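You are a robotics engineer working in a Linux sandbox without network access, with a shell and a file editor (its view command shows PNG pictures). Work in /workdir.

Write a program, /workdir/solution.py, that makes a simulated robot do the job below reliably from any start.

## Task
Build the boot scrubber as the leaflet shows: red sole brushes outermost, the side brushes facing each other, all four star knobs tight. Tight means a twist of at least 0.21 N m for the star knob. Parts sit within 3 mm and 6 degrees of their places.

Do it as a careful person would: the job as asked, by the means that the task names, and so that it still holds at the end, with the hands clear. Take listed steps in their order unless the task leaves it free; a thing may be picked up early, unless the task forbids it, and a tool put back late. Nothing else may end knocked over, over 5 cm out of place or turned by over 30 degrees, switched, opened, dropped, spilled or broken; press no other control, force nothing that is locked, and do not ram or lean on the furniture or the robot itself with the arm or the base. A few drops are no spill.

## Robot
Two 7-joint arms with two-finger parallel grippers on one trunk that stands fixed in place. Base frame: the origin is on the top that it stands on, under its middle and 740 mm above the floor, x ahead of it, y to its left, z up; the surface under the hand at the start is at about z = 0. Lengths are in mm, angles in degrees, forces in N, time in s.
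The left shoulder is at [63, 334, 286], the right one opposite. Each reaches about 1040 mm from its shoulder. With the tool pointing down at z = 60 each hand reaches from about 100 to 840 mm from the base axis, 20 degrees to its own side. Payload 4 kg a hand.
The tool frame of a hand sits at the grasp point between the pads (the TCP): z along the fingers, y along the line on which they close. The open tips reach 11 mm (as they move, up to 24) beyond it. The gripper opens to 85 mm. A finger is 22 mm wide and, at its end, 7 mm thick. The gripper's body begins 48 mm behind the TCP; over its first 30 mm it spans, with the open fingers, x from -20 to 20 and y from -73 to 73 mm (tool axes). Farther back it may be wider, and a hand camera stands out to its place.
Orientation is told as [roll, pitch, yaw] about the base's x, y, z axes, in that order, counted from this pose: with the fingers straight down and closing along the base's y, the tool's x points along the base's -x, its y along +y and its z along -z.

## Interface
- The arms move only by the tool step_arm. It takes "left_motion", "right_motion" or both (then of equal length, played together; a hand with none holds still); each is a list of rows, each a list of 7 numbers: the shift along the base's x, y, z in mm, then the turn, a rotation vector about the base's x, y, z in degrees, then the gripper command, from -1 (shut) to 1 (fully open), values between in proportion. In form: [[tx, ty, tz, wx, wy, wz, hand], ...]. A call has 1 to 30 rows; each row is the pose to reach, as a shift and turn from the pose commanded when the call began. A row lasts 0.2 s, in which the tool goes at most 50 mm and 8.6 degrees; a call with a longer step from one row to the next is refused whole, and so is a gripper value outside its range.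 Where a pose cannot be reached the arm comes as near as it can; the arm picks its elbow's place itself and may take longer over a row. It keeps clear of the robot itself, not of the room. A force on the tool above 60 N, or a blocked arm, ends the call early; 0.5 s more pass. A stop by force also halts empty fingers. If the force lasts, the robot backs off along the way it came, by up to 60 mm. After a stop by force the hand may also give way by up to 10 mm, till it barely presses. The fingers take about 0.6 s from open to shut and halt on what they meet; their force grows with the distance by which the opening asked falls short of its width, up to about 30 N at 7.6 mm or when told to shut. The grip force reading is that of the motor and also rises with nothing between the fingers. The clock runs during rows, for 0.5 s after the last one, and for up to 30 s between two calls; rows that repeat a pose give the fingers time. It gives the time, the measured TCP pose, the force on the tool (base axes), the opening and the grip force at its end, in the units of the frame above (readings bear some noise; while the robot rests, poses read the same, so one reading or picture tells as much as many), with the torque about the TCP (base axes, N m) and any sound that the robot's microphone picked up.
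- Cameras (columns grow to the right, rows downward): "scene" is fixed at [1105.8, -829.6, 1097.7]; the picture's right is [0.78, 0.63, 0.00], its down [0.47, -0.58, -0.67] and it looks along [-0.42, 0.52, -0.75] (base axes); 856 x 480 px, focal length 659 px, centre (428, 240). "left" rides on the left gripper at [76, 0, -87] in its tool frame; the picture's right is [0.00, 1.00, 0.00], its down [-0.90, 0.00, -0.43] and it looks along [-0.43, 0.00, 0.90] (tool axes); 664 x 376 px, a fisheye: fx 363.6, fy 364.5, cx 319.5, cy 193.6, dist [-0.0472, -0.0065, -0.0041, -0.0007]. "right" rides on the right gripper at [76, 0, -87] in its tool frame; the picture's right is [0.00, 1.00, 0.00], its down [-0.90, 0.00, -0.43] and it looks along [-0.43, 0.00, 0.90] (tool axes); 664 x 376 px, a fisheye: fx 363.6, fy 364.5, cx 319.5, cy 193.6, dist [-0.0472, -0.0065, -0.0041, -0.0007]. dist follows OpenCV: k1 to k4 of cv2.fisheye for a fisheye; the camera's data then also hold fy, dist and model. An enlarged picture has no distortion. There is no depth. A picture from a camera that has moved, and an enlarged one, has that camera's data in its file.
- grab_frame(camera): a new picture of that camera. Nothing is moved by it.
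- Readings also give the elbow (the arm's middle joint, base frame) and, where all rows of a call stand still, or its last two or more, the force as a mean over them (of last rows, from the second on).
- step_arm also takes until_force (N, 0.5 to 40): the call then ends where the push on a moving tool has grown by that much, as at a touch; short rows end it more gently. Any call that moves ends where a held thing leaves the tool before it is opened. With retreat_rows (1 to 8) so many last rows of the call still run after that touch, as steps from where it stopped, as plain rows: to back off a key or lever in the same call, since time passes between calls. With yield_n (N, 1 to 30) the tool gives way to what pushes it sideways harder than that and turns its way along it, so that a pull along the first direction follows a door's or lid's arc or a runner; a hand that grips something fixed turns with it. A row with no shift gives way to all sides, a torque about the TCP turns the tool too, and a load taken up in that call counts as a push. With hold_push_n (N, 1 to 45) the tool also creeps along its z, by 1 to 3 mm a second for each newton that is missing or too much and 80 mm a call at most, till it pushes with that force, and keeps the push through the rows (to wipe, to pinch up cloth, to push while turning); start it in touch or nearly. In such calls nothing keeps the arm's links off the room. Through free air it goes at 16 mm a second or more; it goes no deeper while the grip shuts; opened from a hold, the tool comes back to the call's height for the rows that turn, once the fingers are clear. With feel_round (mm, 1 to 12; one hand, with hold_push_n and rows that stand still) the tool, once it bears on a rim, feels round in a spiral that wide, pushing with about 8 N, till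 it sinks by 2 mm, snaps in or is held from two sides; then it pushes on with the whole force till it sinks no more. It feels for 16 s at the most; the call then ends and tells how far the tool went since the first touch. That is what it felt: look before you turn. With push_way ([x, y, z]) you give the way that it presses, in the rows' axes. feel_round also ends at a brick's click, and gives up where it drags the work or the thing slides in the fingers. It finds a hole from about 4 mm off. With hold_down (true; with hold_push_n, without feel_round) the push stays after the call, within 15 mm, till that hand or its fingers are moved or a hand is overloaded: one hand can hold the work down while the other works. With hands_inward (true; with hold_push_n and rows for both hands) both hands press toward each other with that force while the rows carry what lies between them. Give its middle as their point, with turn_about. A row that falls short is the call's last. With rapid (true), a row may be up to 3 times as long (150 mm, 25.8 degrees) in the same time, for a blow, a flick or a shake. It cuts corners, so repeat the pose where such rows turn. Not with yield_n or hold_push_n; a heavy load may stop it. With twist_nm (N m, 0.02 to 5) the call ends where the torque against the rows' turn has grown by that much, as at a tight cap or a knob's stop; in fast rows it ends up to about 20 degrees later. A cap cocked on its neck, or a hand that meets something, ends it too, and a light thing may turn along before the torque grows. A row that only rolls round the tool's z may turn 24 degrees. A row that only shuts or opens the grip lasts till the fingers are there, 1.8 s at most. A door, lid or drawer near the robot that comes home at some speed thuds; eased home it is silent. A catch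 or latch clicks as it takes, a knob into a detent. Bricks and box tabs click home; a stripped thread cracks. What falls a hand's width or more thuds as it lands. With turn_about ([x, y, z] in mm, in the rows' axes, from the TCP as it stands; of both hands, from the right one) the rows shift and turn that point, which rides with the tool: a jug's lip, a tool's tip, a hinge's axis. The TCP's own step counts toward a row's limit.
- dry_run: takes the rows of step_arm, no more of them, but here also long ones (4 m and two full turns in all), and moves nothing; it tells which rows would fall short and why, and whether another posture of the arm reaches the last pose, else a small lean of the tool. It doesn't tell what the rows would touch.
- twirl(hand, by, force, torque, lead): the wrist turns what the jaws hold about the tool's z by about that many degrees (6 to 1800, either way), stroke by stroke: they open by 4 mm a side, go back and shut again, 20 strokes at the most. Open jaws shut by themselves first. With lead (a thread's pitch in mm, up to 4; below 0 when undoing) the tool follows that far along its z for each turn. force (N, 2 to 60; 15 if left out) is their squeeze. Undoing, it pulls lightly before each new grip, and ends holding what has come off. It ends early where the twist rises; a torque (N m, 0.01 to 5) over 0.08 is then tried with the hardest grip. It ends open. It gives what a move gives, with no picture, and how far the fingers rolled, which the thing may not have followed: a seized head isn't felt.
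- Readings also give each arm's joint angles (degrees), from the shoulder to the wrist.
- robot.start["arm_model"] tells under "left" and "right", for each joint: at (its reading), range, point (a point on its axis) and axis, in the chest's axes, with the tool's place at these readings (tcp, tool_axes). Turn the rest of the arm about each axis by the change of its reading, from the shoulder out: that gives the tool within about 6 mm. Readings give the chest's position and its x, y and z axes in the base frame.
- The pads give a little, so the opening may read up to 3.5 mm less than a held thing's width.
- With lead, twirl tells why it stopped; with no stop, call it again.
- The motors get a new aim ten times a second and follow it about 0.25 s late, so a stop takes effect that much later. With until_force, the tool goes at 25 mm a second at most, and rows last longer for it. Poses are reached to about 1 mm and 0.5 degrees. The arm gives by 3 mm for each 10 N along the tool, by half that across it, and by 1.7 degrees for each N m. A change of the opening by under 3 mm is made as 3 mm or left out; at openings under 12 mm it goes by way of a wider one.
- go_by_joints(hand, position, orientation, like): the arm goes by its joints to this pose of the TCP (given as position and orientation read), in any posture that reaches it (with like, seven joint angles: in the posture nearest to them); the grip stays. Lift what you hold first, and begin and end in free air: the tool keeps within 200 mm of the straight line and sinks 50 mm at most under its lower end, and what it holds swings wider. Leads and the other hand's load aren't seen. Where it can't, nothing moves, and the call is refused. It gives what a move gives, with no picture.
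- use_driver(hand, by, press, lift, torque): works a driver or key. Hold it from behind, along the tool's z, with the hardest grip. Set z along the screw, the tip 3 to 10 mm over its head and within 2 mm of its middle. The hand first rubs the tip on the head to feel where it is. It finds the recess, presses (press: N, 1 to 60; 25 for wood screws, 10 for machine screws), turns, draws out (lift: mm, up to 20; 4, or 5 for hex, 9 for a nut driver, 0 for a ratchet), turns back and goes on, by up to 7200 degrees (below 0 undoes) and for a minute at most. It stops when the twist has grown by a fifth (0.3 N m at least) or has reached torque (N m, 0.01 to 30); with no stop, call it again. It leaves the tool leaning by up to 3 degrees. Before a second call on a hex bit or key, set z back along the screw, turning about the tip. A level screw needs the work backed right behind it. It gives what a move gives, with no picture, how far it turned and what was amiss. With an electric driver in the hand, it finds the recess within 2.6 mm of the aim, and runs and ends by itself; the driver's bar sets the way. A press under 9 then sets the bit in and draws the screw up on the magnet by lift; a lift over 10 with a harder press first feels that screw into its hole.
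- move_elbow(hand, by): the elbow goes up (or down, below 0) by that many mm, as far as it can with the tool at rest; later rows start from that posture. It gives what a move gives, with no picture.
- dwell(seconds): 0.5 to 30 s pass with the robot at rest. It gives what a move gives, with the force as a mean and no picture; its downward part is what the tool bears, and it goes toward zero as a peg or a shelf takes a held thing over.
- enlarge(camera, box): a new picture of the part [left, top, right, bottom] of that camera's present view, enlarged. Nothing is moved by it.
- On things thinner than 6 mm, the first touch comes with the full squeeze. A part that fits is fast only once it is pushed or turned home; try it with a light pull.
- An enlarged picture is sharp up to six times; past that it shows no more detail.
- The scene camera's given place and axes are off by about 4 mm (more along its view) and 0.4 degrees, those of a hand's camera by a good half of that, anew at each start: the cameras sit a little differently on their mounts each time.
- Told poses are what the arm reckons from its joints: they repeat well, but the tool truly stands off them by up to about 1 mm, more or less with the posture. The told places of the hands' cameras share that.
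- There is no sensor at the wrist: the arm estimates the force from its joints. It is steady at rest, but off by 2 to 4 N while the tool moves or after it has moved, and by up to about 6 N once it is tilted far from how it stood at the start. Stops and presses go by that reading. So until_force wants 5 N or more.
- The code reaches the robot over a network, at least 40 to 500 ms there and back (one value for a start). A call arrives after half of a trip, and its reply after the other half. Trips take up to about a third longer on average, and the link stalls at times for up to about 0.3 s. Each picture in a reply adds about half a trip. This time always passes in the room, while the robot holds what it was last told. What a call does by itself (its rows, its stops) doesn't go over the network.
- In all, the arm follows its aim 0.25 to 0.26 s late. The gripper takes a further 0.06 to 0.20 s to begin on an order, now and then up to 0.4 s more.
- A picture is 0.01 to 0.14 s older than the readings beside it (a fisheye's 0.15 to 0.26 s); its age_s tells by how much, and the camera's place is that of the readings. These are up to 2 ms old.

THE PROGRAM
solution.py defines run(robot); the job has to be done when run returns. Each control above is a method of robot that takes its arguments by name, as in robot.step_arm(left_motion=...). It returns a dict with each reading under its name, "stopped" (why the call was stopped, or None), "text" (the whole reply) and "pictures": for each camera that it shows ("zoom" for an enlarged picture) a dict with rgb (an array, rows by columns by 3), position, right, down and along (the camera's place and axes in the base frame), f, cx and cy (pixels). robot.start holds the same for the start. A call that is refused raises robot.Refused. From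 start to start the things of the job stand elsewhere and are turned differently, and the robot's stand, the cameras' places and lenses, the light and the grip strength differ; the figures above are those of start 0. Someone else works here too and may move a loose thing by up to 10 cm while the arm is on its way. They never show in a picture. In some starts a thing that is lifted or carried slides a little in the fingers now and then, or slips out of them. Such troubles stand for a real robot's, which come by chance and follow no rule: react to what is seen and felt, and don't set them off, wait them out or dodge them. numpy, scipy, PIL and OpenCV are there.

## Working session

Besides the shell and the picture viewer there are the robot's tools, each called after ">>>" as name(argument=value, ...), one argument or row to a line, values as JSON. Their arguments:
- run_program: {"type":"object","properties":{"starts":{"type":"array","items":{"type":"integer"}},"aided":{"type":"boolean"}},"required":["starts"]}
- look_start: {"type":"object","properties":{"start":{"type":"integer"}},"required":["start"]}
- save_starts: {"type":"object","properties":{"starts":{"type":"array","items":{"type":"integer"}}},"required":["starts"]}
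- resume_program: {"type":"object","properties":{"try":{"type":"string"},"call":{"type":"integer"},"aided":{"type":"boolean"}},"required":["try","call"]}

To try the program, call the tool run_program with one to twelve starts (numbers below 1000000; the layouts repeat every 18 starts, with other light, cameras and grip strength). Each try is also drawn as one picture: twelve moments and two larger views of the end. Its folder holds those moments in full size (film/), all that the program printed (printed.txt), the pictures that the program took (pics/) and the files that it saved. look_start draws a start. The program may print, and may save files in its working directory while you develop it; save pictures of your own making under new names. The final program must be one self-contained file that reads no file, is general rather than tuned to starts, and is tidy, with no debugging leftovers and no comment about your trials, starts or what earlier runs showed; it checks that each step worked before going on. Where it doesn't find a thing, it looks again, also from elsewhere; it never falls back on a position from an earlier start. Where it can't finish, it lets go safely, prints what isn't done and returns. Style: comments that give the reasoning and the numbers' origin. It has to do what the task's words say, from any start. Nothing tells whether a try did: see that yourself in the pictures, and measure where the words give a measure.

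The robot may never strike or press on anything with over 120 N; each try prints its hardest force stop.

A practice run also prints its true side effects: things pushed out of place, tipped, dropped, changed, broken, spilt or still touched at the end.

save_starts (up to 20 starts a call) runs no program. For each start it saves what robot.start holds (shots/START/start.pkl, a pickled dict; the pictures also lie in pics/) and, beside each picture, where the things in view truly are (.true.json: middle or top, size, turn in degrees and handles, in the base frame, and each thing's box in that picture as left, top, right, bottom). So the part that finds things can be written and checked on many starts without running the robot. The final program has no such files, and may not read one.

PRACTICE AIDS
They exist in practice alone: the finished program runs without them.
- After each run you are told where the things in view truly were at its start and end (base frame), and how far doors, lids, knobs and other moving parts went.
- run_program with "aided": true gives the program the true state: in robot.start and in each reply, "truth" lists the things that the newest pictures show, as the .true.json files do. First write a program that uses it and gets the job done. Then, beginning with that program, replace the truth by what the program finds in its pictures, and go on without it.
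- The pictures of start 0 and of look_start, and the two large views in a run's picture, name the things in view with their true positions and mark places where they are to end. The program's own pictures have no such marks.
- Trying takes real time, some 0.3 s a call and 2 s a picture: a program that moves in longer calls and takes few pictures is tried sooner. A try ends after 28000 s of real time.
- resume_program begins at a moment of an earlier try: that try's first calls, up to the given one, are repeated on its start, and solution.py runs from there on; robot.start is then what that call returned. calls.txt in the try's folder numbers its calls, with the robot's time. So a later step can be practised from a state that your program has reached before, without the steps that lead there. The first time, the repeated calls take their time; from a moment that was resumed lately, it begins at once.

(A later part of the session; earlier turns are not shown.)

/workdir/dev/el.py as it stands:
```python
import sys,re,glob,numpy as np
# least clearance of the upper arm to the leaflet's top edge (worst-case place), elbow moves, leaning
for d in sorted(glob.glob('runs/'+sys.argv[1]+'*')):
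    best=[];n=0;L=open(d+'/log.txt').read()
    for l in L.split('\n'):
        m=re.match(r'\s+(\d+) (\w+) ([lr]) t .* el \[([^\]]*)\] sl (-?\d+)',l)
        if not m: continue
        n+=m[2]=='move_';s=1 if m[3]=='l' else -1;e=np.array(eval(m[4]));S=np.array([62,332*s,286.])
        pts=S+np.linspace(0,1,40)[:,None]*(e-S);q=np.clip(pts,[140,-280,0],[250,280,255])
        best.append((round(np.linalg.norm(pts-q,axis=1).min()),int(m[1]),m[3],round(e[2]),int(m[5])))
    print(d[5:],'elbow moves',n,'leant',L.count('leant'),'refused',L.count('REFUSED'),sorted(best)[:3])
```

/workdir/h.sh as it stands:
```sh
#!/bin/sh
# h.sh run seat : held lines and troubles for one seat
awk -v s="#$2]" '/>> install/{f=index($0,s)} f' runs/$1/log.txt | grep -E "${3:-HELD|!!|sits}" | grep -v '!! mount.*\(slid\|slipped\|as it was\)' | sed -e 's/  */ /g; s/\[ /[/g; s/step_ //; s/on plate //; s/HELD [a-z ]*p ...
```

>>> run_program(
  starts=[53,46,57,39,58,59,60,61,62,63,72,74],
)

```text
start 53: the program ran to its end; ended at 1975 s after 764 calls; force stops 0; side effects: none; picture: runs/024_start53/film.png
truly, at the start (base frame, mm): scrubber plate middle [576.0, -8.0, 53.0], turned 86.0 degrees; red sole brush middle [653.0, -287.0, 24.0], turned 90.0 degrees; black sole brush middle [711.0, -287.0, 24.0], turned 90.0 degrees; black sole brush middle [537.0, -288.0, 24.0], turned 90.0 degrees; red sole brush middle [595.0, -288.0, 24.0], turned 90.0 degrees; scraper bar middle [481.0, -292.0, 27.0], turned 90.0 degrees; clamp bar middle [719.0, 274.0, 17.0], turned 92.0 degrees; side brush middle [589.0, 269.0, 23.0], turned 92.0 degrees; scraper bar middle [441.0, -292.0, 27.0], turned 90.0 degrees; clamp bar middle [665.0, 272.0, 17.0], turned 92.0 degrees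; side brush middle [489.0, 265.0, 23.0], turned 92.0 degrees; spacer sleeve middle [705.0, -437.0, 20.0], turned 90.0 degrees; spacer sleeve middle [635.0, -437.0, 20.0], turned 90.0 degrees; spacer sleeve middle [565.0, -438.0, 20.0], turned 90.0 degrees; spacer sleeve middle [495.0, -439.0, 20.0], turned 90.0 degrees; star knob middle [702.0, 432.0, 14.0], turned 92.0 degrees
truly, at the end (base frame, mm): scrubber plate middle [576.0, -8.0, 53.0], turned 86.0 degrees; red sole brush middle [507.0, -4.0, 28.0], turned 86.0 degrees; black sole brush middle [553.0, -7.0, 28.0], turned 86.0 degrees; black sole brush middle [599.0, -10.0, 28.0], turned 86.0 degrees; red sole brush middle [644.0, -12.0, 28.0], turned 86.0 degrees; scraper bar middle [698.0, -16.0, 31.0], turned 86.0 degrees; clamp bar middle [581.0, 84.0, 27.0], turned 176.0 degrees; side brush middle [570.0, -85.0, 79.0], turned -4.0 degrees; scraper bar middle [453.0, 0.0, 31.0], turned 86.0 degrees; clamp bar middle [570.0, -101.0, 27.0], turned 177.0 degrees; side brush middle [580.0, 68.0, 79.0], turned 176.0 degrees; spacer sleeve middle [470.0, -94.0, 46.0], turned 36.0 degrees; spacer sleeve middle [670.0, -107.0, 46.0], turned 27.0 degrees; spacer sleeve middle [482.0, 91.0, 46.0], turned 49.0 degrees; spacer sleeve middle [682.0, 78.0, 46.0], turned 39.0 degrees; star knob middle [682.0, 78.0, 106.0], turned -164.0 degrees
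The boot scrubber is built.
done 18 calls 764 clock 1975.0 real 3047 cpu 54

start 46: the program ran to its end; ended at 2088 s after 834 calls; force stops 0; side effects: none; picture: runs/024_start46/film.png
truly, at the start (base frame, mm): scrubber plate middle [511.0, -23.0, 53.0], turned 91.0 degrees; red sole brush middle [549.0, -301.0, 24.0], turned 87.0 degrees; black sole brush middle [607.0, -304.0, 24.0], turned 87.0 degrees; black sole brush middle [414.0, -291.0, 24.0], turned -92.0 degrees; red sole brush middle [491.0, -298.0, 24.0], turned 87.0 degrees; scraper bar middle [377.0, -295.0, 27.0], turned 87.0 degrees; clamp bar middle [626.0, 263.0, 17.0], turned 88.0 degrees; side brush middle [496.0, 267.0, 23.0], turned 88.0 degrees; scraper bar middle [337.0, -293.0, 27.0], turned 87.0 degrees; clamp bar middle [572.0, 265.0, 17.0], turned 88.0 degrees; side brush middle [396.0, 270.0, 23.0], turned 88.0 degrees; spacer sleeve middle [592.0, -454.0, 20.0], turned 87.0 degrees; spacer sleeve middle [522.0, -450.0, 20.0], turned 87.0 degrees; spacer sleeve middle [452.0, -446.0, 20.0], turned 87.0 degrees; spacer sleeve middle [382.0, -443.0, 20.0], turned 87.0 degrees; star knob middle [620.0, 421.0, 14.0], turned 88.0 degrees
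truly, at the end (base frame, mm): scrubber plate middle [511.0, -23.0, 53.0], turned 91.0 degrees; red sole brush middle [442.0, -23.0, 28.0], turned 91.0 degrees; black sole brush middle [534.0, -22.0, 28.0], turned 91.0 degrees; black sole brush middle [488.0, -23.0, 28.0], turned -89.0 degrees; red sole brush middle [580.0, -22.0, 28.0], turned 90.0 degrees; scraper bar middle [634.0, -21.0, 31.0], turned 91.0 degrees; clamp bar middle [511.0, 69.0, 27.0], turned -180.0 degrees; side brush middle [513.0, -99.0, 79.0], turned 1.0 degrees; scraper bar middle [388.0, -25.0, 31.0], turned 91.0 degrees; clamp bar middle [513.0, -116.0, 27.0], turned -180.0 degrees; side brush middle [511.0, 54.0, 79.0], turned -179.0 degrees; spacer sleeve middle [611.0, 71.0, 46.0], turned 30.0 degrees; spacer sleeve middle [410.0, 70.0, 46.0], turned 24.0 degrees; spacer sleeve middle [613.0, -115.0, 46.0], turned 16.0 degrees; spacer sleeve middle [413.0, -117.0, 46.0], turned 26.0 degrees; star knob middle [613.0, -115.0, 106.0], turned 118.0 degrees
Part 8 of 18: the left hand ended 202 mm short (stopped in row 4 (left hand): the held thing left the tool; the commanded pose is now the measured one).
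The boot scrubber is built.
done 18 calls 834 clock 2087.9 real 3116 cpu 70

start 57: the program ran to its end; ended at 2763 s after 1079 calls; force stops 0; side effects: none; picture: runs/024_start57/film.png
truly, at the start (base frame, mm): scrubber plate middle [570.0, 40.0, 53.0], turned 91.0 degrees; red sole brush middle [607.0, -259.0, 24.0], turned 89.0 degrees; black sole brush middle [665.0, -260.0, 24.0], turned 89.0 degrees; black sole brush middle [491.0, -257.0, 24.0], turned 89.0 degrees; red sole brush middle [549.0, -258.0, 24.0], turned 89.0 degrees; scraper bar middle [435.0, -259.0, 27.0], turned 89.0 degrees; clamp bar middle [670.0, 336.0, 17.0], turned 91.0 degrees; side brush middle [540.0, 334.0, 23.0], turned 91.0 degrees; scraper bar middle [395.0, -258.0, 27.0], turned 89.0 degrees; clamp bar middle [616.0, 335.0, 17.0], turned 91.0 degrees; side brush middle [440.0, 333.0, 23.0], turned 91.0 degrees; spacer sleeve middle [655.0, -410.0, 20.0], turned 89.0 degrees; spacer sleeve middle [585.0, -409.0, 20.0], turned 89.0 degrees; spacer sleeve middle [515.0, -407.0, 20.0], turned 89.0 degrees; spacer sleeve middle [445.0, -406.0, 20.0], turned 89.0 degrees; star knob middle [657.0, 494.0, 14.0], turned 91.0 degrees
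truly, at the end (base frame, mm): scrubber plate middle [570.0, 40.0, 53.0], turned 90.0 degrees; red sole brush middle [501.0, 39.0, 28.0], turned 90.0 degrees; black sole brush middle [547.0, 39.0, 28.0], turned 90.0 degrees; black sole brush middle [593.0, 40.0, 28.0], turned 90.0 degrees; red sole brush middle [639.0, 40.0, 28.0], turned 91.0 degrees; scraper bar middle [447.0, 39.0, 31.0], turned 91.0 degrees; clamp bar middle [571.0, -53.0, 27.0], turned 180.0 degrees; side brush middle [571.0, -37.0, 79.0], turned 1.0 degrees; scraper bar middle [693.0, 41.0, 31.0], turned 91.0 degrees; clamp bar middle [569.0, 132.0, 27.0], turned -180.0 degrees; side brush middle [569.0, 117.0, 79.0], turned -180.0 degrees; spacer sleeve middle [669.0, 133.0, 46.0], turned 35.0 degrees; spacer sleeve middle [469.0, 131.0, 46.0], turned 46.0 degrees; spacer sleeve middle [671.0, -53.0, 46.0], turned 22.0 degrees; spacer sleeve middle [471.0, -55.0, 46.0], turned 31.0 degrees; star knob middle [469.0, 132.0, 106.0], turned -60.0 degrees
Part 6 of 18: the scraper bar doesn't go in.
Part 6 of 18: the fingers shut to 0 mm, not on the scraper bar.
Part 12 of 18: no spacer sleeve is to be had.
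Part 12 of 18: no spacer sleeve is to be had.
The boot scrubber is built.
done 18 calls 1079 clock 2763.2 real 3820 cpu 429

start 39: the program ran to its end; ended at 2010 s after 831 calls; force stops 0; side effects: none; picture: runs/024_start39/film.png
truly, at the start (base frame, mm): scrubber plate middle [570.0, 40.0, 53.0], turned 91.0 degrees; red sole brush middle [607.0, -259.0, 24.0], turned 89.0 degrees; black sole brush middle [665.0, -260.0, 24.0], turned 89.0 degrees; black sole brush middle [491.0, -257.0, 24.0], turned 89.0 degrees; red sole brush middle [549.0, -258.0, 24.0], turned 89.0 degrees; scraper bar middle [435.0, -259.0, 27.0], turned 89.0 degrees; clamp bar middle [670.0, 336.0, 17.0], turned 91.0 degrees; side brush middle [540.0, 334.0, 23.0], turned 91.0 degrees; scraper bar middle [395.0, -258.0, 27.0], turned 89.0 degrees; clamp bar middle [616.0, 335.0, 17.0], turned 91.0 degrees; side brush middle [440.0, 333.0, 23.0], turned 91.0 degrees; spacer sleeve middle [655.0, -410.0, 20.0], turned 89.0 degrees; spacer sleeve middle [585.0, -409.0, 20.0], turned 89.0 degrees; spacer sleeve middle [515.0, -407.0, 20.0], turned 89.0 degrees; spacer sleeve middle [445.0, -406.0, 20.0], turned 89.0 degrees; star knob middle [657.0, 494.0, 14.0], turned 91.0 degrees
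truly, at the end (base frame, mm): scrubber plate middle [570.0, 40.0, 53.0], turned 90.0 degrees; red sole brush middle [639.0, 41.0, 28.0], turned 90.0 degrees; black sole brush middle [548.0, 40.0, 28.0], turned 91.0 degrees; black sole brush middle [593.0, 41.0, 28.0], turned 91.0 degrees; red sole brush middle [502.0, 40.0, 28.0], turned 91.0 degrees; scraper bar middle [693.0, 41.0, 31.0], turned 90.0 degrees; clamp bar middle [569.0, 132.0, 27.0], turned -180.0 degrees; side brush middle [571.0, -37.0, 79.0], turned 1.0 degrees; scraper bar middle [447.0, 39.0, 31.0], turned 90.0 degrees; clamp bar middle [571.0, -53.0, 27.0], turned -180.0 degrees; side brush middle [569.0, 117.0, 79.0], turned -180.0 degrees; spacer sleeve middle [669.0, 133.0, 46.0], turned 35.0 degrees; spacer sleeve middle [469.0, 132.0, 46.0], turned 46.0 degrees; spacer sleeve middle [671.0, -52.0, 46.0], turned 21.0 degrees; spacer sleeve middle [471.0, -54.0, 46.0], turned 31.0 degrees; star knob middle [669.0, 133.0, 106.0], turned -101.0 degrees
The boot scrubber is built.
done 18 calls 831 clock 2009.6 real 2890 cpu 52

start 58: the program ran to its end; ended at 1935 s after 758 calls; force stops 0; side effects: none; picture: runs/024_start58/film.png
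truly, at the start (base frame, mm): scrubber plate middle [491.0, -10.0, 53.0], turned 95.0 degrees; red sole brush middle [541.0, -283.0, 24.0], turned 91.0 degrees; black sole brush middle [599.0, -282.0, 24.0], turned 91.0 degrees; black sole brush middle [425.0, -285.0, 24.0], turned 91.0 degrees; red sole brush middle [483.0, -284.0, 24.0], turned 91.0 degrees; scraper bar middle [369.0, -289.0, 27.0], turned 91.0 degrees; clamp bar middle [618.0, 275.0, 17.0], turned 90.0 degrees; side brush middle [488.0, 274.0, 23.0], turned 90.0 degrees; scraper bar middle [329.0, -290.0, 27.0], turned 91.0 degrees; clamp bar middle [564.0, 274.0, 17.0], turned 90.0 degrees; side brush middle [388.0, 273.0, 23.0], turned 90.0 degrees; spacer sleeve middle [594.0, -432.0, 20.0], turned 91.0 degrees; spacer sleeve middle [524.0, -434.0, 20.0], turned 91.0 degrees; spacer sleeve middle [454.0, -435.0, 20.0], turned 91.0 degrees; spacer sleeve middle [384.0, -436.0, 20.0], turned 91.0 degrees; star knob middle [606.0, 432.0, 14.0], turned 90.0 degrees
truly, at the end (base frame, mm): scrubber plate middle [490.0, -10.0, 53.0], turned 95.0 degrees; red sole brush middle [559.0, -4.0, 28.0], turned 95.0 degrees; black sole brush middle [467.0, -12.0, 28.0], turned 95.0 degrees; black sole brush middle [513.0, -8.0, 28.0], turned 95.0 degrees; red sole brush middle [421.0, -16.0, 28.0], turned 95.0 degrees; scraper bar middle [613.0, 1.0, 31.0], turned 95.0 degrees; clamp bar middle [482.0, 82.0, 27.0], turned -175.0 degrees; side brush middle [497.0, -86.0, 79.0], turned 5.0 degrees; scraper bar middle [368.0, -21.0, 31.0], turned 95.0 degrees; clamp bar middle [499.0, -103.0, 27.0], turned -175.0 degrees; side brush middle [484.0, 66.0, 79.0], turned -175.0 degrees; spacer sleeve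 middle [398.0, -111.0, 46.0], turned 27.0 degrees; spacer sleeve middle [582.0, 91.0, 46.0], turned 33.0 degrees; spacer sleeve middle [382.0, 74.0, 46.0], turned 46.0 degrees; spacer sleeve middle [598.0, -94.0, 46.0], turned 18.0 degrees; star knob middle [399.0, -111.0, 106.0], turned -126.0 degrees
The boot scrubber is built.
done 18 calls 758 clock 1935.4 real 2853 cpu 64

start 59: the program ran to its end; ended at 2115 s after 809 calls; force stops 0; side effects: none; picture: runs/024_start59/film.png
truly, at the start (base frame, mm): scrubber plate middle [458.0, 45.0, 53.0], turned 90.0 degrees; red sole brush middle [563.0, -236.0, 24.0], turned 88.0 degrees; black sole brush middle [621.0, -238.0, 24.0], turned 88.0 degrees; black sole brush middle [447.0, -233.0, 24.0], turned 88.0 degrees; red sole brush middle [505.0, -235.0, 24.0], turned 88.0 degrees; scraper bar middle [391.0, -235.0, 27.0], turned 88.0 degrees; clamp bar middle [608.0, 310.0, 17.0], turned 90.0 degrees; side brush middle [478.0, 310.0, 23.0], turned 90.0 degrees; scraper bar middle [351.0, -234.0, 27.0], turned 88.0 degrees; clamp bar middle [554.0, 310.0, 17.0], turned 90.0 degrees; side brush middle [378.0, 310.0, 23.0], turned 90.0 degrees; spacer sleeve middle [610.0, -388.0, 20.0], turned 88.0 degrees; spacer sleeve middle [540.0, -386.0, 20.0], turned 88.0 degrees; spacer sleeve middle [470.0, -384.0, 20.0], turned 88.0 degrees; spacer sleeve middle [400.0, -382.0, 20.0], turned 88.0 degrees; star knob middle [598.0, 468.0, 14.0], turned 90.0 degrees
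truly, at the end (base frame, mm): scrubber plate middle [458.0, 45.0, 53.0], turned 90.0 degrees; red sole brush middle [389.0, 45.0, 28.0], turned 90.0 degrees; black sole brush middle [435.0, 45.0, 28.0], turned 90.0 degrees; black sole brush middle [481.0, 45.0, 28.0], turned 90.0 degrees; red sole brush middle [526.0, 45.0, 28.0], turned 90.0 degrees; scraper bar middle [581.0, 44.0, 31.0], turned 90.0 degrees; clamp bar middle [458.0, 138.0, 27.0], turned 180.0 degrees; side brush middle [458.0, 121.0, 79.0], turned 180.0 degrees; scraper bar middle [334.0, 45.0, 31.0], turned 90.0 degrees; clamp bar middle [459.0, -49.0, 27.0], turned 180.0 degrees; side brush middle [457.0, -32.0, 79.0], turned 0.0 degrees; spacer sleeve middle [358.0, -48.0, 46.0], turned 42.0 degrees; spacer sleeve middle [558.0, 137.0, 46.0], turned 41.0 degrees; spacer sleeve middle [358.0, 138.0, 46.0], turned 55.0 degrees; spacer sleeve middle [558.0, -48.0, 46.0], turned 28.0 degrees; star knob middle [558.0, -49.0, 106.0], turned -140.0 degrees
The boot scrubber is built.
done 18 calls 809 clock 2114.4 real 2888 cpu 53

start 60: the program ran to its end; ended at 1951 s after 751 calls; force stops 0; side effects: none; picture: runs/024_start60/film.png
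truly, at the start (base frame, mm): scrubber plate middle [465.0, -6.0, 53.0], turned 86.0 degrees; red sole brush middle [552.0, -283.0, 24.0], turned 94.0 degrees; black sole brush middle [610.0, -279.0, 24.0], turned 94.0 degrees; black sole brush middle [436.0, -291.0, 24.0], turned 94.0 degrees; red sole brush middle [494.0, -287.0, 24.0], turned 94.0 degrees; scraper bar middle [380.0, -298.0, 27.0], turned 94.0 degrees; clamp bar middle [614.0, 263.0, 17.0], turned 88.0 degrees; side brush middle [484.0, 267.0, 23.0], turned 88.0 degrees; scraper bar middle [340.0, -300.0, 27.0], turned 94.0 degrees; clamp bar middle [560.0, 265.0, 17.0], turned 88.0 degrees; side brush middle [384.0, 271.0, 23.0], turned 88.0 degrees; spacer sleeve middle [612.0, -430.0, 20.0], turned 94.0 degrees; spacer sleeve middle [543.0, -434.0, 20.0], turned 94.0 degrees; spacer sleeve middle [473.0, -439.0, 20.0], turned 94.0 degrees; spacer sleeve middle [403.0, -444.0, 20.0], turned 94.0 degrees; star knob middle [608.0, 422.0, 14.0], turned 88.0 degrees
truly, at the end (base frame, mm): scrubber plate middle [466.0, -6.0, 53.0], turned 86.0 degrees; red sole brush middle [397.0, 0.0, 28.0], turned 85.0 degrees; black sole brush middle [443.0, -4.0, 28.0], turned 86.0 degrees; black sole brush middle [489.0, -8.0, 28.0], turned 85.0 degrees; red sole brush middle [535.0, -11.0, 28.0], turned 86.0 degrees; scraper bar middle [343.0, 3.0, 31.0], turned 86.0 degrees; clamp bar middle [472.0, 87.0, 27.0], turned 176.0 degrees; side brush middle [460.0, -82.0, 79.0], turned -4.0 degrees; scraper bar middle [588.0, -16.0, 31.0], turned 86.0 degrees; clamp bar middle [459.0, -99.0, 27.0], turned 175.0 degrees; side brush middle [471.0, 70.0, 79.0], turned 176.0 degrees; spacer sleeve middle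 [373.0, 95.0, 46.0], turned 65.0 degrees; spacer sleeve middle [572.0, 79.0, 46.0], turned 50.0 degrees; spacer sleeve middle [558.0, -106.0, 46.0], turned 36.0 degrees; spacer sleeve middle [359.0, -91.0, 46.0], turned 50.0 degrees; star knob middle [572.0, 79.0, 106.0], turned -172.0 degrees
The boot scrubber is built.
done 18 calls 751 clock 1950.5 real 2987 cpu 52

start 61: the program ran to its end; ended at 2025 s after 800 calls; force stops 0; side effects: none; picture: runs/024_start61/film.png
truly, at the start (base frame, mm): scrubber plate middle [516.0, -10.0, 53.0], turned 84.0 degrees; red sole brush middle [564.0, -290.0, 24.0], turned 91.0 degrees; black sole brush middle [622.0, -290.0, 24.0], turned 91.0 degrees; black sole brush middle [448.0, -292.0, 24.0], turned 91.0 degrees; red sole brush middle [506.0, -291.0, 24.0], turned 91.0 degrees; scraper bar middle [392.0, -296.0, 27.0], turned 91.0 degrees; clamp bar middle [619.0, 282.0, 17.0], turned 91.0 degrees; side brush middle [489.0, 279.0, 23.0], turned 91.0 degrees; scraper bar middle [352.0, -297.0, 27.0], turned 91.0 degrees; clamp bar middle [565.0, 280.0, 17.0], turned 91.0 degrees; side brush middle [389.0, 277.0, 23.0], turned 91.0 degrees; spacer sleeve middle [618.0, -440.0, 20.0], turned 91.0 degrees; spacer sleeve middle [548.0, -441.0, 20.0], turned 91.0 degrees; spacer sleeve middle [478.0, -442.0, 20.0], turned 91.0 degrees; spacer sleeve middle [408.0, -443.0, 20.0], turned 91.0 degrees; star knob middle [606.0, 439.0, 14.0], turned 91.0 degrees
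truly, at the end (base frame, mm): scrubber plate middle [516.0, -10.0, 53.0], turned 84.0 degrees; red sole brush middle [448.0, -3.0, 28.0], turned 84.0 degrees; black sole brush middle [493.0, -7.0, 28.0], turned 84.0 degrees; black sole brush middle [539.0, -12.0, 28.0], turned 84.0 degrees; red sole brush middle [584.0, -17.0, 28.0], turned 84.0 degrees; scraper bar middle [394.0, 2.0, 31.0], turned 84.0 degrees; clamp bar middle [525.0, 82.0, 27.0], turned 174.0 degrees; side brush middle [524.0, 66.0, 79.0], turned 174.0 degrees; scraper bar middle [639.0, -22.0, 31.0], turned 84.0 degrees; clamp bar middle [508.0, -104.0, 27.0], turned 174.0 degrees; side brush middle [509.0, -86.0, 79.0], turned -6.0 degrees; spacer sleeve middle [408.0, -93.0, 46.0], turned 45.0 degrees; spacer sleeve middle [607.0, -113.0, 46.0], turned 31.0 degrees; spacer sleeve middle [426.0, 92.0, 46.0], turned 58.0 degrees; spacer sleeve middle [624.0, 72.0, 46.0], turned 44.0 degrees; star knob middle [625.0, 72.0, 106.0], turned -171.0 degrees
The boot scrubber is built.
done 18 calls 800 clock 2024.5 real 3079 cpu 54

start 62: the program ran to its end; ended at 2113 s after 837 calls; force stops 0; side effects: none; picture: runs/024_start62/film.png
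truly, at the start (base frame, mm): scrubber plate middle [513.0, -13.0, 53.0], turned -92.0 degrees; red sole brush middle [550.0, -286.0, 24.0], turned 88.0 degrees; black sole brush middle [608.0, -288.0, 24.0], turned 88.0 degrees; black sole brush middle [434.0, -281.0, 24.0], turned 88.0 degrees; red sole brush middle [492.0, -283.0, 24.0], turned 88.0 degrees; scraper bar middle [378.0, -282.0, 27.0], turned 88.0 degrees; clamp bar middle [608.0, 260.0, 17.0], turned 90.0 degrees; side brush middle [478.0, 260.0, 23.0], turned 90.0 degrees; scraper bar middle [338.0, -280.0, 27.0], turned 88.0 degrees; clamp bar middle [554.0, 260.0, 17.0], turned 90.0 degrees; side brush middle [378.0, 260.0, 23.0], turned 90.0 degrees; spacer sleeve middle [595.0, -437.0, 20.0], turned 88.0 degrees; spacer sleeve middle [525.0, -435.0, 20.0], turned 88.0 degrees; spacer sleeve middle [455.0, -432.0, 20.0], turned 88.0 degrees; spacer sleeve middle [385.0, -429.0, 20.0], turned 88.0 degrees; star knob middle [598.0, 418.0, 14.0], turned 90.0 degrees
truly, at the end (base frame, mm): scrubber plate middle [513.0, -13.0, 53.0], turned -92.0 degrees; red sole brush middle [445.0, -11.0, 28.0], turned 88.0 degrees; black sole brush middle [491.0, -13.0, 28.0], turned 88.0 degrees; black sole brush middle [537.0, -14.0, 28.0], turned 88.0 degrees; red sole brush middle [583.0, -15.0, 28.0], turned 88.0 degrees; scraper bar middle [636.0, -16.0, 31.0], turned 88.0 degrees; clamp bar middle [517.0, 80.0, 27.0], turned 178.0 degrees; side brush middle [511.0, -90.0, 79.0], turned -2.0 degrees; scraper bar middle [391.0, -9.0, 31.0], turned 88.0 degrees; clamp bar middle [511.0, -106.0, 27.0], turned 179.0 degrees; side brush middle [516.0, 64.0, 79.0], turned 178.0 degrees; spacer sleeve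 middle [616.0, 76.0, 46.0], turned 35.0 degrees; spacer sleeve middle [416.0, 83.0, 46.0], turned 49.0 degrees; spacer sleeve middle [610.0, -109.0, 46.0], turned 20.0 degrees; spacer sleeve middle [410.0, -103.0, 46.0], turned 33.0 degrees; star knob middle [416.0, 83.0, 106.0], turned -73.0 degrees
The boot scrubber is built.
done 18 calls 837 clock 2113.1 real 3364 cpu 65

start 63: the program ran to its end; ended at 1866 s after 751 calls; force stops 0; side effects: none; picture: runs/024_start63/film.png
truly, at the start (base frame, mm): scrubber plate middle [466.0, -17.0, 53.0], turned 88.0 degrees; red sole brush middle [552.0, -286.0, 24.0], turned 92.0 degrees; black sole brush middle [610.0, -284.0, 24.0], turned 92.0 degrees; black sole brush middle [436.0, -291.0, 24.0], turned 92.0 degrees; red sole brush middle [494.0, -289.0, 24.0], turned 92.0 degrees; scraper bar middle [380.0, -296.0, 27.0], turned 92.0 degrees; clamp bar middle [611.0, 284.0, 17.0], turned 95.0 degrees; side brush middle [481.0, 273.0, 23.0], turned 95.0 degrees; scraper bar middle [340.0, -298.0, 27.0], turned 92.0 degrees; clamp bar middle [557.0, 279.0, 17.0], turned 95.0 degrees; side brush middle [382.0, 264.0, 23.0], turned 95.0 degrees; spacer sleeve middle [609.0, -434.0, 20.0], turned 92.0 degrees; spacer sleeve middle [539.0, -437.0, 20.0], turned 92.0 degrees; spacer sleeve middle [469.0, -440.0, 20.0], turned 92.0 degrees; spacer sleeve middle [399.0, -443.0, 20.0], turned 92.0 degrees; star knob middle [587.0, 440.0, 14.0], turned 95.0 degrees
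truly, at the end (base frame, mm): scrubber plate middle [466.0, -17.0, 53.0], turned 88.0 degrees; red sole brush middle [397.0, -14.0, 28.0], turned 88.0 degrees; black sole brush middle [443.0, -16.0, 28.0], turned 88.0 degrees; black sole brush middle [489.0, -18.0, 28.0], turned 88.0 degrees; red sole brush middle [535.0, -19.0, 28.0], turned 88.0 degrees; scraper bar middle [343.0, -13.0, 31.0], turned 88.0 degrees; clamp bar middle [468.0, 76.0, 27.0], turned 178.0 degrees; side brush middle [463.0, -93.0, 79.0], turned -2.0 degrees; scraper bar middle [589.0, -21.0, 31.0], turned 88.0 degrees; clamp bar middle [463.0, -111.0, 27.0], turned 178.0 degrees; side brush middle [468.0, 59.0, 79.0], turned 178.0 degrees; spacer sleeve middle [363.0, -107.0, 46.0], turned 43.0 degrees; spacer sleeve middle [568.0, 71.0, 46.0], turned 45.0 degrees; spacer sleeve middle [369.0, 79.0, 46.0], turned 59.0 degrees; spacer sleeve middle [563.0, -114.0, 46.0], turned 31.0 degrees; star knob middle [562.0, -114.0, 106.0], turned -132.0 degrees
The boot scrubber is built.
done 18 calls 751 clock 1865.6 real 2786 cpu 50

start 72: the program ran to its end; ended at 1864 s after 783 calls; force stops 0; side effects: none; picture: runs/024_start72/film.png
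truly, at the start (base frame, mm): scrubber plate middle [537.0, -66.0, 53.0], turned 91.0 degrees; red sole brush middle [588.0, -330.0, 24.0], turned 91.0 degrees; black sole brush middle [646.0, -329.0, 24.0], turned 91.0 degrees; black sole brush middle [472.0, -331.0, 24.0], turned 91.0 degrees; red sole brush middle [530.0, -331.0, 24.0], turned 91.0 degrees; scraper bar middle [417.0, -335.0, 27.0], turned 91.0 degrees; clamp bar middle [658.0, 210.0, 17.0], turned 90.0 degrees; side brush middle [528.0, 210.0, 23.0], turned 90.0 degrees; scraper bar middle [377.0, -335.0, 27.0], turned 91.0 degrees; clamp bar middle [604.0, 210.0, 17.0], turned 90.0 degrees; side brush middle [428.0, 210.0, 23.0], turned 90.0 degrees; spacer sleeve middle [641.0, -479.0, 20.0], turned 91.0 degrees; spacer sleeve middle [571.0, -480.0, 20.0], turned 91.0 degrees; spacer sleeve middle [501.0, -481.0, 20.0], turned 91.0 degrees; spacer sleeve middle [431.0, -482.0, 20.0], turned 91.0 degrees; star knob middle [648.0, 368.0, 14.0], turned 90.0 degrees
truly, at the end (base frame, mm): scrubber plate middle [537.0, -66.0, 53.0], turned 91.0 degrees; red sole brush middle [468.0, -67.0, 28.0], turned 91.0 degrees; black sole brush middle [515.0, -66.0, 28.0], turned 91.0 degrees; black sole brush middle [561.0, -65.0, 28.0], turned 91.0 degrees; red sole brush middle [606.0, -65.0, 28.0], turned 91.0 degrees; scraper bar middle [415.0, -68.0, 31.0], turned 91.0 degrees; clamp bar middle [537.0, 27.0, 27.0], turned -179.0 degrees; side brush middle [539.0, -143.0, 79.0], turned 1.0 degrees; scraper bar middle [660.0, -65.0, 31.0], turned 91.0 degrees; clamp bar middle [539.0, -160.0, 27.0], turned -179.0 degrees; side brush middle [536.0, 11.0, 79.0], turned -179.0 degrees; spacer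 sleeve middle [439.0, -160.0, 46.0], turned 24.0 degrees; spacer sleeve middle [639.0, -158.0, 46.0], turned 18.0 degrees; spacer sleeve middle [436.0, 26.0, 46.0], turned 43.0 degrees; spacer sleeve middle [636.0, 28.0, 46.0], turned 31.0 degrees; star knob middle [439.0, -161.0, 106.0], turned -105.0 degrees
The boot scrubber is built.
done 18 calls 783 clock 1864.2 real 2728 cpu 52

start 74: the program ran to its end; ended at 2200 s after 839 calls; force stops 0; side effects: none; picture: runs/024_start74/film.png
truly, at the start (base frame, mm): scrubber plate middle [615.0, -12.0, 53.0], turned 92.0 degrees; red sole brush middle [662.0, -310.0, 24.0], turned 86.0 degrees; black sole brush middle [720.0, -314.0, 24.0], turned 86.0 degrees; black sole brush middle [546.0, -302.0, 24.0], turned 86.0 degrees; red sole brush middle [604.0, -306.0, 24.0], turned 86.0 degrees; scraper bar middle [490.0, -301.0, 27.0], turned 86.0 degrees; clamp bar middle [711.0, 288.0, 17.0], turned 93.0 degrees; side brush middle [581.0, 281.0, 23.0], turned 93.0 degrees; scraper bar middle [450.0, -298.0, 27.0], turned 86.0 degrees; clamp bar middle [657.0, 285.0, 17.0], turned 93.0 degrees; side brush middle [482.0, 275.0, 23.0], turned 93.0 degrees; spacer sleeve middle [702.0, -463.0, 20.0], turned 86.0 degrees; spacer sleeve middle [632.0, -458.0, 20.0], turned 86.0 degrees; spacer sleeve middle [563.0, -454.0, 20.0], turned 86.0 degrees; spacer sleeve middle [493.0, -449.0, 20.0], turned 86.0 degrees; star knob middle [692.0, 446.0, 14.0], turned 93.0 degrees
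truly, at the end (base frame, mm): scrubber plate middle [615.0, -11.0, 53.0], turned 92.0 degrees; red sole brush middle [684.0, -9.0, 28.0], turned 92.0 degrees; black sole brush middle [592.0, -12.0, 28.0], turned 92.0 degrees; black sole brush middle [638.0, -10.0, 28.0], turned 92.0 degrees; red sole brush middle [547.0, -14.0, 28.0], turned 92.0 degrees; scraper bar middle [492.0, -16.0, 31.0], turned 92.0 degrees; clamp bar middle [611.0, 81.0, 27.0], turned -178.0 degrees; side brush middle [618.0, -88.0, 79.0], turned 2.0 degrees; scraper bar middle [738.0, -8.0, 31.0], turned 92.0 degrees; clamp bar middle [619.0, -104.0, 27.0], turned -178.0 degrees; side brush middle [613.0, 65.0, 79.0], turned -178.0 degrees; spacer sleeve middle [712.0, 84.0, 46.0], turned 14.0 degrees; spacer sleeve middle [512.0, 78.0, 46.0], turned 32.0 degrees; spacer sleeve middle [718.0, -101.0, 46.0], turned 10.0 degrees; spacer sleeve middle [519.0, -107.0, 46.0], turned 16.0 degrees; star knob middle [518.0, -108.0, 106.0], turned -157.0 degrees
Part 14 of 18: the left hand ended 184 mm short (stopped in row 4 (left hand): the held thing left the tool; the commanded pose is now the measured one).
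The boot scrubber is built.
done 18 calls 839 clock 2199.6 real 3157 cpu 66
```

```bash
cd /workdir && rm -rf src_024 && cp -r src src_024 && python3 dev/el.py 024; cat runs/024*/log.txt | grep -oE "\[['\"].*['\"]\]$" | tr ',' '\n' | sed -e 's/-\?[0-9.]\+/N/g' | sort | uniq -c | sort -rn | head -30 | cut -c1-160; ./h.sh 024_start57 11 '!!|inspect|take|HELD|sits|>>|loose' 190 | head -50
```

```text
024_start39 elbow moves 10 leant 0 refused 0 [(66, 231, 'r', 450, 23), (67, 229, 'r', 452, 23), (68, 227, 'r', 458, 24)]
024_start46 elbow moves 9 leant 0 refused 0 [(72, 700, 'l', 449, 22), (72, 701, 'l', 449, 22), (75, 699, 'l', 468, 25)]
024_start53 elbow moves 8 leant 0 refused 0 [(75, 507, 'l', 499, 30), (75, 508, 'l', 498, 30), (75, 519, 'l', 500, 30)]
024_start57 elbow moves 9 leant 0 refused 0 [(67, 229, 'r', 454, 23), (67, 231, 'r', 454, 23), (68, 226, 'r', 462, 25)]
024_start58 elbow moves 7 leant 0 refused 0 [(64, 471, 'l', 445, 23), (65, 469, 'l', 447, 23), (67, 467, 'l', 459, 25)]
024_start59 elbow moves 9 leant 0 refused 0 [(80, 238, 'r', 534, 36), (80, 240, 'r', 534, 37), (81, 695, 'l', 538, 38)]
024_start60 elbow moves 7 leant 0 refused 0 [(74, 641, 'l', 497, 32), (74, 642, 'l', 497, 32), (74, 643, 'l', 496, 31)]
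024_start61 elbow moves 10 leant 0 refused 0 [(77, 680, 'r', 470, 25), (77, 681, 'r', 471, 25), (78, 683, 'r', 480, 27)]
024_start62 elbow moves 9 leant 0 refused 0 [(70, 703, 'l', 447, 22), (70, 704, 'l', 447, 22), (73, 702, 'l', 466, 25)]
024_start63 elbow moves 8 leant 0 refused 0 [(72, 641, 'l', 487, 30), (72, 642, 'l', 487, 30), (72, 643, 'l', 487, 30)]
024_start72 elbow moves 9 leant 0 refused 0 [(59, 649, 'r', 418, 19), (59, 650, 'r', 418, 19), (61, 652, 'r', 427, 21)]
024_start74 elbow moves 13 leant 0 refused 0 [(64, 718, 'r', 434, 21), (64, 719, 'r', 434, 21), (65, 721, 'r', 444, 23)]
    209 ['fingers rolled: N'
    122  'strokes: N'
    119  'stopped: the twist at the wrist rose to the torque asked for']
    108  approached as far as the arm can: row N']
     87  'strokes: N']
     80 ['left hand out of reach
     56  as far along as the tool got"]
     45 ["stopped in row N (left hand): the force on the tool changed by as much as was asked; the commanded pose now lies on the row's line
     28 ['right hand out of reach
     11 ["stopped in row N (right hand): the force on the tool changed by as much as was asked; the commanded pose now lies on the row's line
      3  or the strokes slip
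      3  at about N N m']
      3  'stopped: it turns too hard
      2 ['stopped in row N (left hand): the held thing left the tool; the commanded pose is now the measured one']
>> install [spacer sleeve#11] call 537
>> fetch [spacer sleeve#11] call 537
 loose [pic541 spacer sleeve 5.00] -> [<443.5 -406.1 5.0 r0.0 p0.0 y0.3>] pic541 
 inspect [spacer sleeve <443.3 -405.9 5.0 r0.0 p0.0 y0.0>] -> <443.5 -406.1 5.0 r0 p0.0 y0.3> pic541 
>> pull_clear [spacer sleeve <443.5 -406.1 5.0 r0 p0.0 y0.3>] call 541
 loose [pic544 spacer sleeve 33.00] -> [<669.4 -55.5 33.0 r0.0 p0.0 y-0.0>] pic544 
 inspect [spacer sleeve <669.4 -55.5 33.0 r0.0 p0.0 y-0.0>] -> None pic547 
 loose [pic554 side brush 5.00] -> [<556.4 333.5 4.5 r0 p0.2 y90.7> <456.2 332.2 4.0 r0 p0.4 y90.8>] pic554 
 loose [pic554 star knob 5.00] -> [<657.3 492.7 5.0 r0.0 p0.0 y26.7> <517.5 490.9 5.0 r0.0 p0.0 y26.2> <587.6 491.7 5.0 r0.0 p0.0 y26.1> <447.5 490.0 5.0 r0.0 p0.0 y26.0>] pic554 
 loose [pic557 spacer sleeve 33.00] -> [<469.2 129.4 33.0 r0.0 p0.0 y-0.0> <667.6 131.0 33.0 r0.0 p0.0 y-0.0>] pic557 
 loose [pic557 spacer sleeve 47.00] -> [<663.6 127.5 47.0 r0.0 p0.0 y5.0> <473.2 125.8 47.0 r0.0 p0.0 y6.5>] pic557 
 inspect [spacer sleeve <667.6 131.0 33.0 r0.0 p0.0 y-0.0>] -> None pic560 
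 inspect [spacer sleeve <469.2 129.4 33.0 r0.0 p0.0 y-0.0>] -> None pic563 
 loose [pic570 spacer sleeve 5.00] -> [<443.0 -406.4 5.0 r0.0 p0.0 y-0.0>] pic570 
 loose [pic570 spacer sleeve 20.00] -> [<448.1 -407.8 20.0 r0.0 p0.0 y4.8>] pic570 
 loose [pic573 spacer sleeve 5.00] -> [<443.5 -406.1 5.0 r0.0 p0.0 y0.0>] pic573 
 inspect [spacer sleeve <443.0 -406.4 5.0 r0.0 p0.0 y-0.0>] -> <443.5 -406.1 5.0 r0 p0 y0.0> pic573 
>> pull_clear [spacer sleeve <443.5 -406.1 5.0 r0 p0 y0.0>] call 573
 loose [pic580 side brush 5.00] -> [<556.4 333.6 4.7 r0 p-0.1 y90.7> <456.0 331.6 2.9 r0 p0.3 y90.8>] pic580 
 loose [pic580 star knob 5.00] -> [<587.4 492.1 5.0 r0.0 p0.0 y26.6> <517.7 491.1 5.0 r0.0 p0.0 y28.0> <446.7 489.7 5.0 r0.0 p0.0 y27.0> <658.1 491.7 5.0 r0.0 p0.0 y26.3>] pic580 
 loose [pic587 spacer sleeve 5.00] -> [<443.1 -406.4 5.0 r0.0 p0.0 y0.0>] pic587 
 loose [pic587 spacer sleeve 20.00] -> [<442.2 -400.8 20.0 r0.0 p0.0 y5.1>] pic587 
 loose [pic590 spacer sleeve 5.00] -> [<443.6 -406.1 5.0 r0.0 p0.0 y0.0>] pic590 
 inspect [spacer sleeve <443.1 -406.4 5.0 r0.0 p0.0 y0.0>] -> <443.6 -406.1 5.0 r0.0 p0.0 y0.0> pic590 
>> pull_clear [spacer sleeve <443.6 -406.1 5.0 r0.0 p0.0 y0.0>] call 590
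 loose [pic597 side brush 5.00] -> [<456.5 332.0 4.7 r0.0 p-0.1 y90.7> <556.6 333.2 4.5 r0.0 p-0.4 y90.8>] pic597 
 loose [pic597 star knob 5.00] -> [<517.7 490.8 5.0 r0.0 p0.0 y27.4> <447.8 489.7 5.0 r0.0 p0.0 y27.6>] pic597 
 !! fetch no spacer sleeve is to be had
 sits [spacer sleeve#11] -> False pic610 [[-0.95 -0.07 0.05 0 0 0 ] 0.32]
>> fetch [spacer sleeve#11] call 610
 loose [pic613 star knob 5.00] -> [<445.8 -405.5 5.0 r0.0 p0.0 y37.3>] pic613 
 loose [pic613 spacer sleeve 33.00] -> [<668.9 -55.5 33.0 r0.0 p0.0 y-0.0>] pic613 
 loose [pic613 spacer sleeve 47.00] -> [<665.0 -64.8 47.0 r0.0 p0.0 y0.0>] pic613 
 inspect [spacer sleeve <668.9 -55.5 33.0 r0.0 p0.0 y-0.0>] -> None pic616 
 loose [pic623 side brush 5.00] -> [<556.4 333.3 4.1 r0 p0.6 y90.7> <456.3 332.1 4.1 r0 p0.4 y90.8>] pic623 
 loose [pic623 star knob 5.00] -> [<517.5 490.8 5.0 r0.0 p0.0 y26.3> <657.4 492.6 5.0 r0.0 p0.0 y26.9> <587.6 491.7 5.0 r0.0 p0.0 y26.2> <447.0 489.8 5.0 r0.0 p0.0 y24.5>] pic623 
 loose [pic623 spacer sleeve 20.00] -> [<473.4 142.1 20.0 r0.0 p0.0 y1.2>] pic623 
 inspect [spacer sleeve <473.4 142.1 20.0 r0.0 p0.0 y1.2>] -> None pic626 
 loose [pic629 spacer sleeve 33.00] -> [<469.4 129.7 33.0 r0.0 p0.0 y0.0>] pic629 
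 inspect [spacer sleeve <469.4 129.7 33.0 r0.0 p0.0 y0.0>] -> None pic632 
 loose [pic639 spacer sleeve 5.00] -> [<443.1 -405.9 5.0 r0.0 p0.0 y-0.0>] pic639 
 loose [pic639 star knob 5.00] -> [<525.5 -645.2 5.0 r0.0 p0.0 y8.9>] pic639 
 loose [pic639 spacer sleeve 20.00] -> [<448.1 -407.3 20.0 r0.0 p0.0 y4.3>] pic639 
 loose [pic639 spacer sleeve 33.00] -> [<452.6 -408.5 33.0 r0.0 p0.0 y14.9>] pic639 
 loose [pic642 spacer sleeve 5.00] -> [<443.6 -405.8 5.0 r0.0 p0.0 y-0.0>] pic642 
 inspect [spacer sleeve <443.1 -405.9 5.0 r0.0 p0.0 y-0.0>] -> <443.6 -405.8 5.0 r0.0 p0.0 y-0.0> pic642 
>> pull_clear [spacer sleeve <443.6 -405.8 5.0 r0.0 p0.0 y-0.0>] call 642
 loose [pic649 side brush 5.00] -> [<556.5 333.2 4.3 r0 p0.1 y90.7> <456.3 331.9 3.9 r0 p0.3 y90.8>] pic649 
 loose [pic649 star knob 5.00] -> [<517.7 491.2 5.0 r0.0 p0.0 y26.3> <587.4 492.0 5.0 r0.0 p0.0 y27.5> <446.8 489.7 5.0 r0.0 p0.0 y26.6> <658.2 491.6 5.0 r0.0 p0.0 y26.6>] pic649 
 loose [pic656 spacer sleeve 5.00] -> [<442.7 -406.1 5.0 r0.0 p0.0 y0.0>] pic656 
```

```bash
cd /workdir && cat > dev/kn.py <<'E'
import sys,re,glob
for d in sorted(glob.glob('runs/'+sys.argv[1]+'*')):
    out=[]
    for l in open(d+'/log.txt'):
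        m=re.match(r'>> install \[star knob#(\d+)',l)
        if m: out.append('|')
        m=re.match(r'\s+twirl \[.* (-?\d+) [\d.]+\] -> ([\d.]+)',l)
        if m: out.append('T' if float(m[2])>0.28 else ('u' if int(m[1])<0 else '.' if float(m[2])==0 else 's'+m[2]))
        m=re.match(r'\s+see_knob .*\[\[([^\]]*)\] ([\d.]+)\]',l)
        if m: v=m[1].split();last='%.0f'%float(v[2]);out.append(' '+last+('?' if 'None' in l else ''))
    print(d[9:],''.join(out))
E
python3 dev/kn.py 024
```

```text
start39 | 8. 5. 2T 2T 2T 2| 7. 4. 1T 0T 1| 7. 4. 1T 1T 1T 1| 6. 3. 0T -0T -0
start46 | 7. 4. 1T 1T 1| 7. 4. 2T 1T 0T 0T 1| 7. 4. 1T 0T 1| 10. 6T 4T 4T 4
start53 | 7. 4. 1T 1T 1T 0| 7. 5. 1T 1T 0| 7. 4. 1T 0T 1| 9. 6. 4T 3T 4
start57 | 7. 4. 1T 0T 0T 0| 8. 4T 1T 1T 1| 7. 4. 1T 0T 0T 0| 6. 3T -0T -1
start58 | 8. 4. 1T 1T 1| 6. 3. -0T 0T 0| 6. 3. -0T -0T -0| 6. 3T -0T -1
start59 | 7. 4. 1T 1T 1| 7. 4. 1T 0T 1| 8. 4. 2T 2T 2| 8. 4T 2T 1T 1
start60 | 7. 5. 1T 1T 1| 6. 3T 1T -0T -1| 8. 5. 2T 1T 1| 7. 4T 1T 1T 1
start61 | 8. 4. 1T 0T 0T 1T 0| 7. 4s0.25 2T 1T 1T 0| 7. 4. 1T 1T 0| 7. 4T 1T 1T 1
start62 | 7. 4. 1T 0T 1T 0| 6. 3. 1T 0. 0T 0. 0T 0T 0| 7. 4. 1T 0T 0| 5. 2. -1T -1T -1
start63 | 7. 4. 1T 0T 1T 1| 7. 4. 1T 2T 1| 7. 4. 1T 0T 1| 8. 5T 2T 2T 2
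start72 | 7. 4. 1T 1T 1T 1| 7. 4. 1T 1T 1| 7. 3. 1T -0T -1T -0| 6. 3T 0T 0T -0T -0
start74 | 7. 4. 1T 0T 0| 7. 4. 0T 0T 0| 7. 4. 1T 1T 1| 8. 4. 2T 1T 1
```

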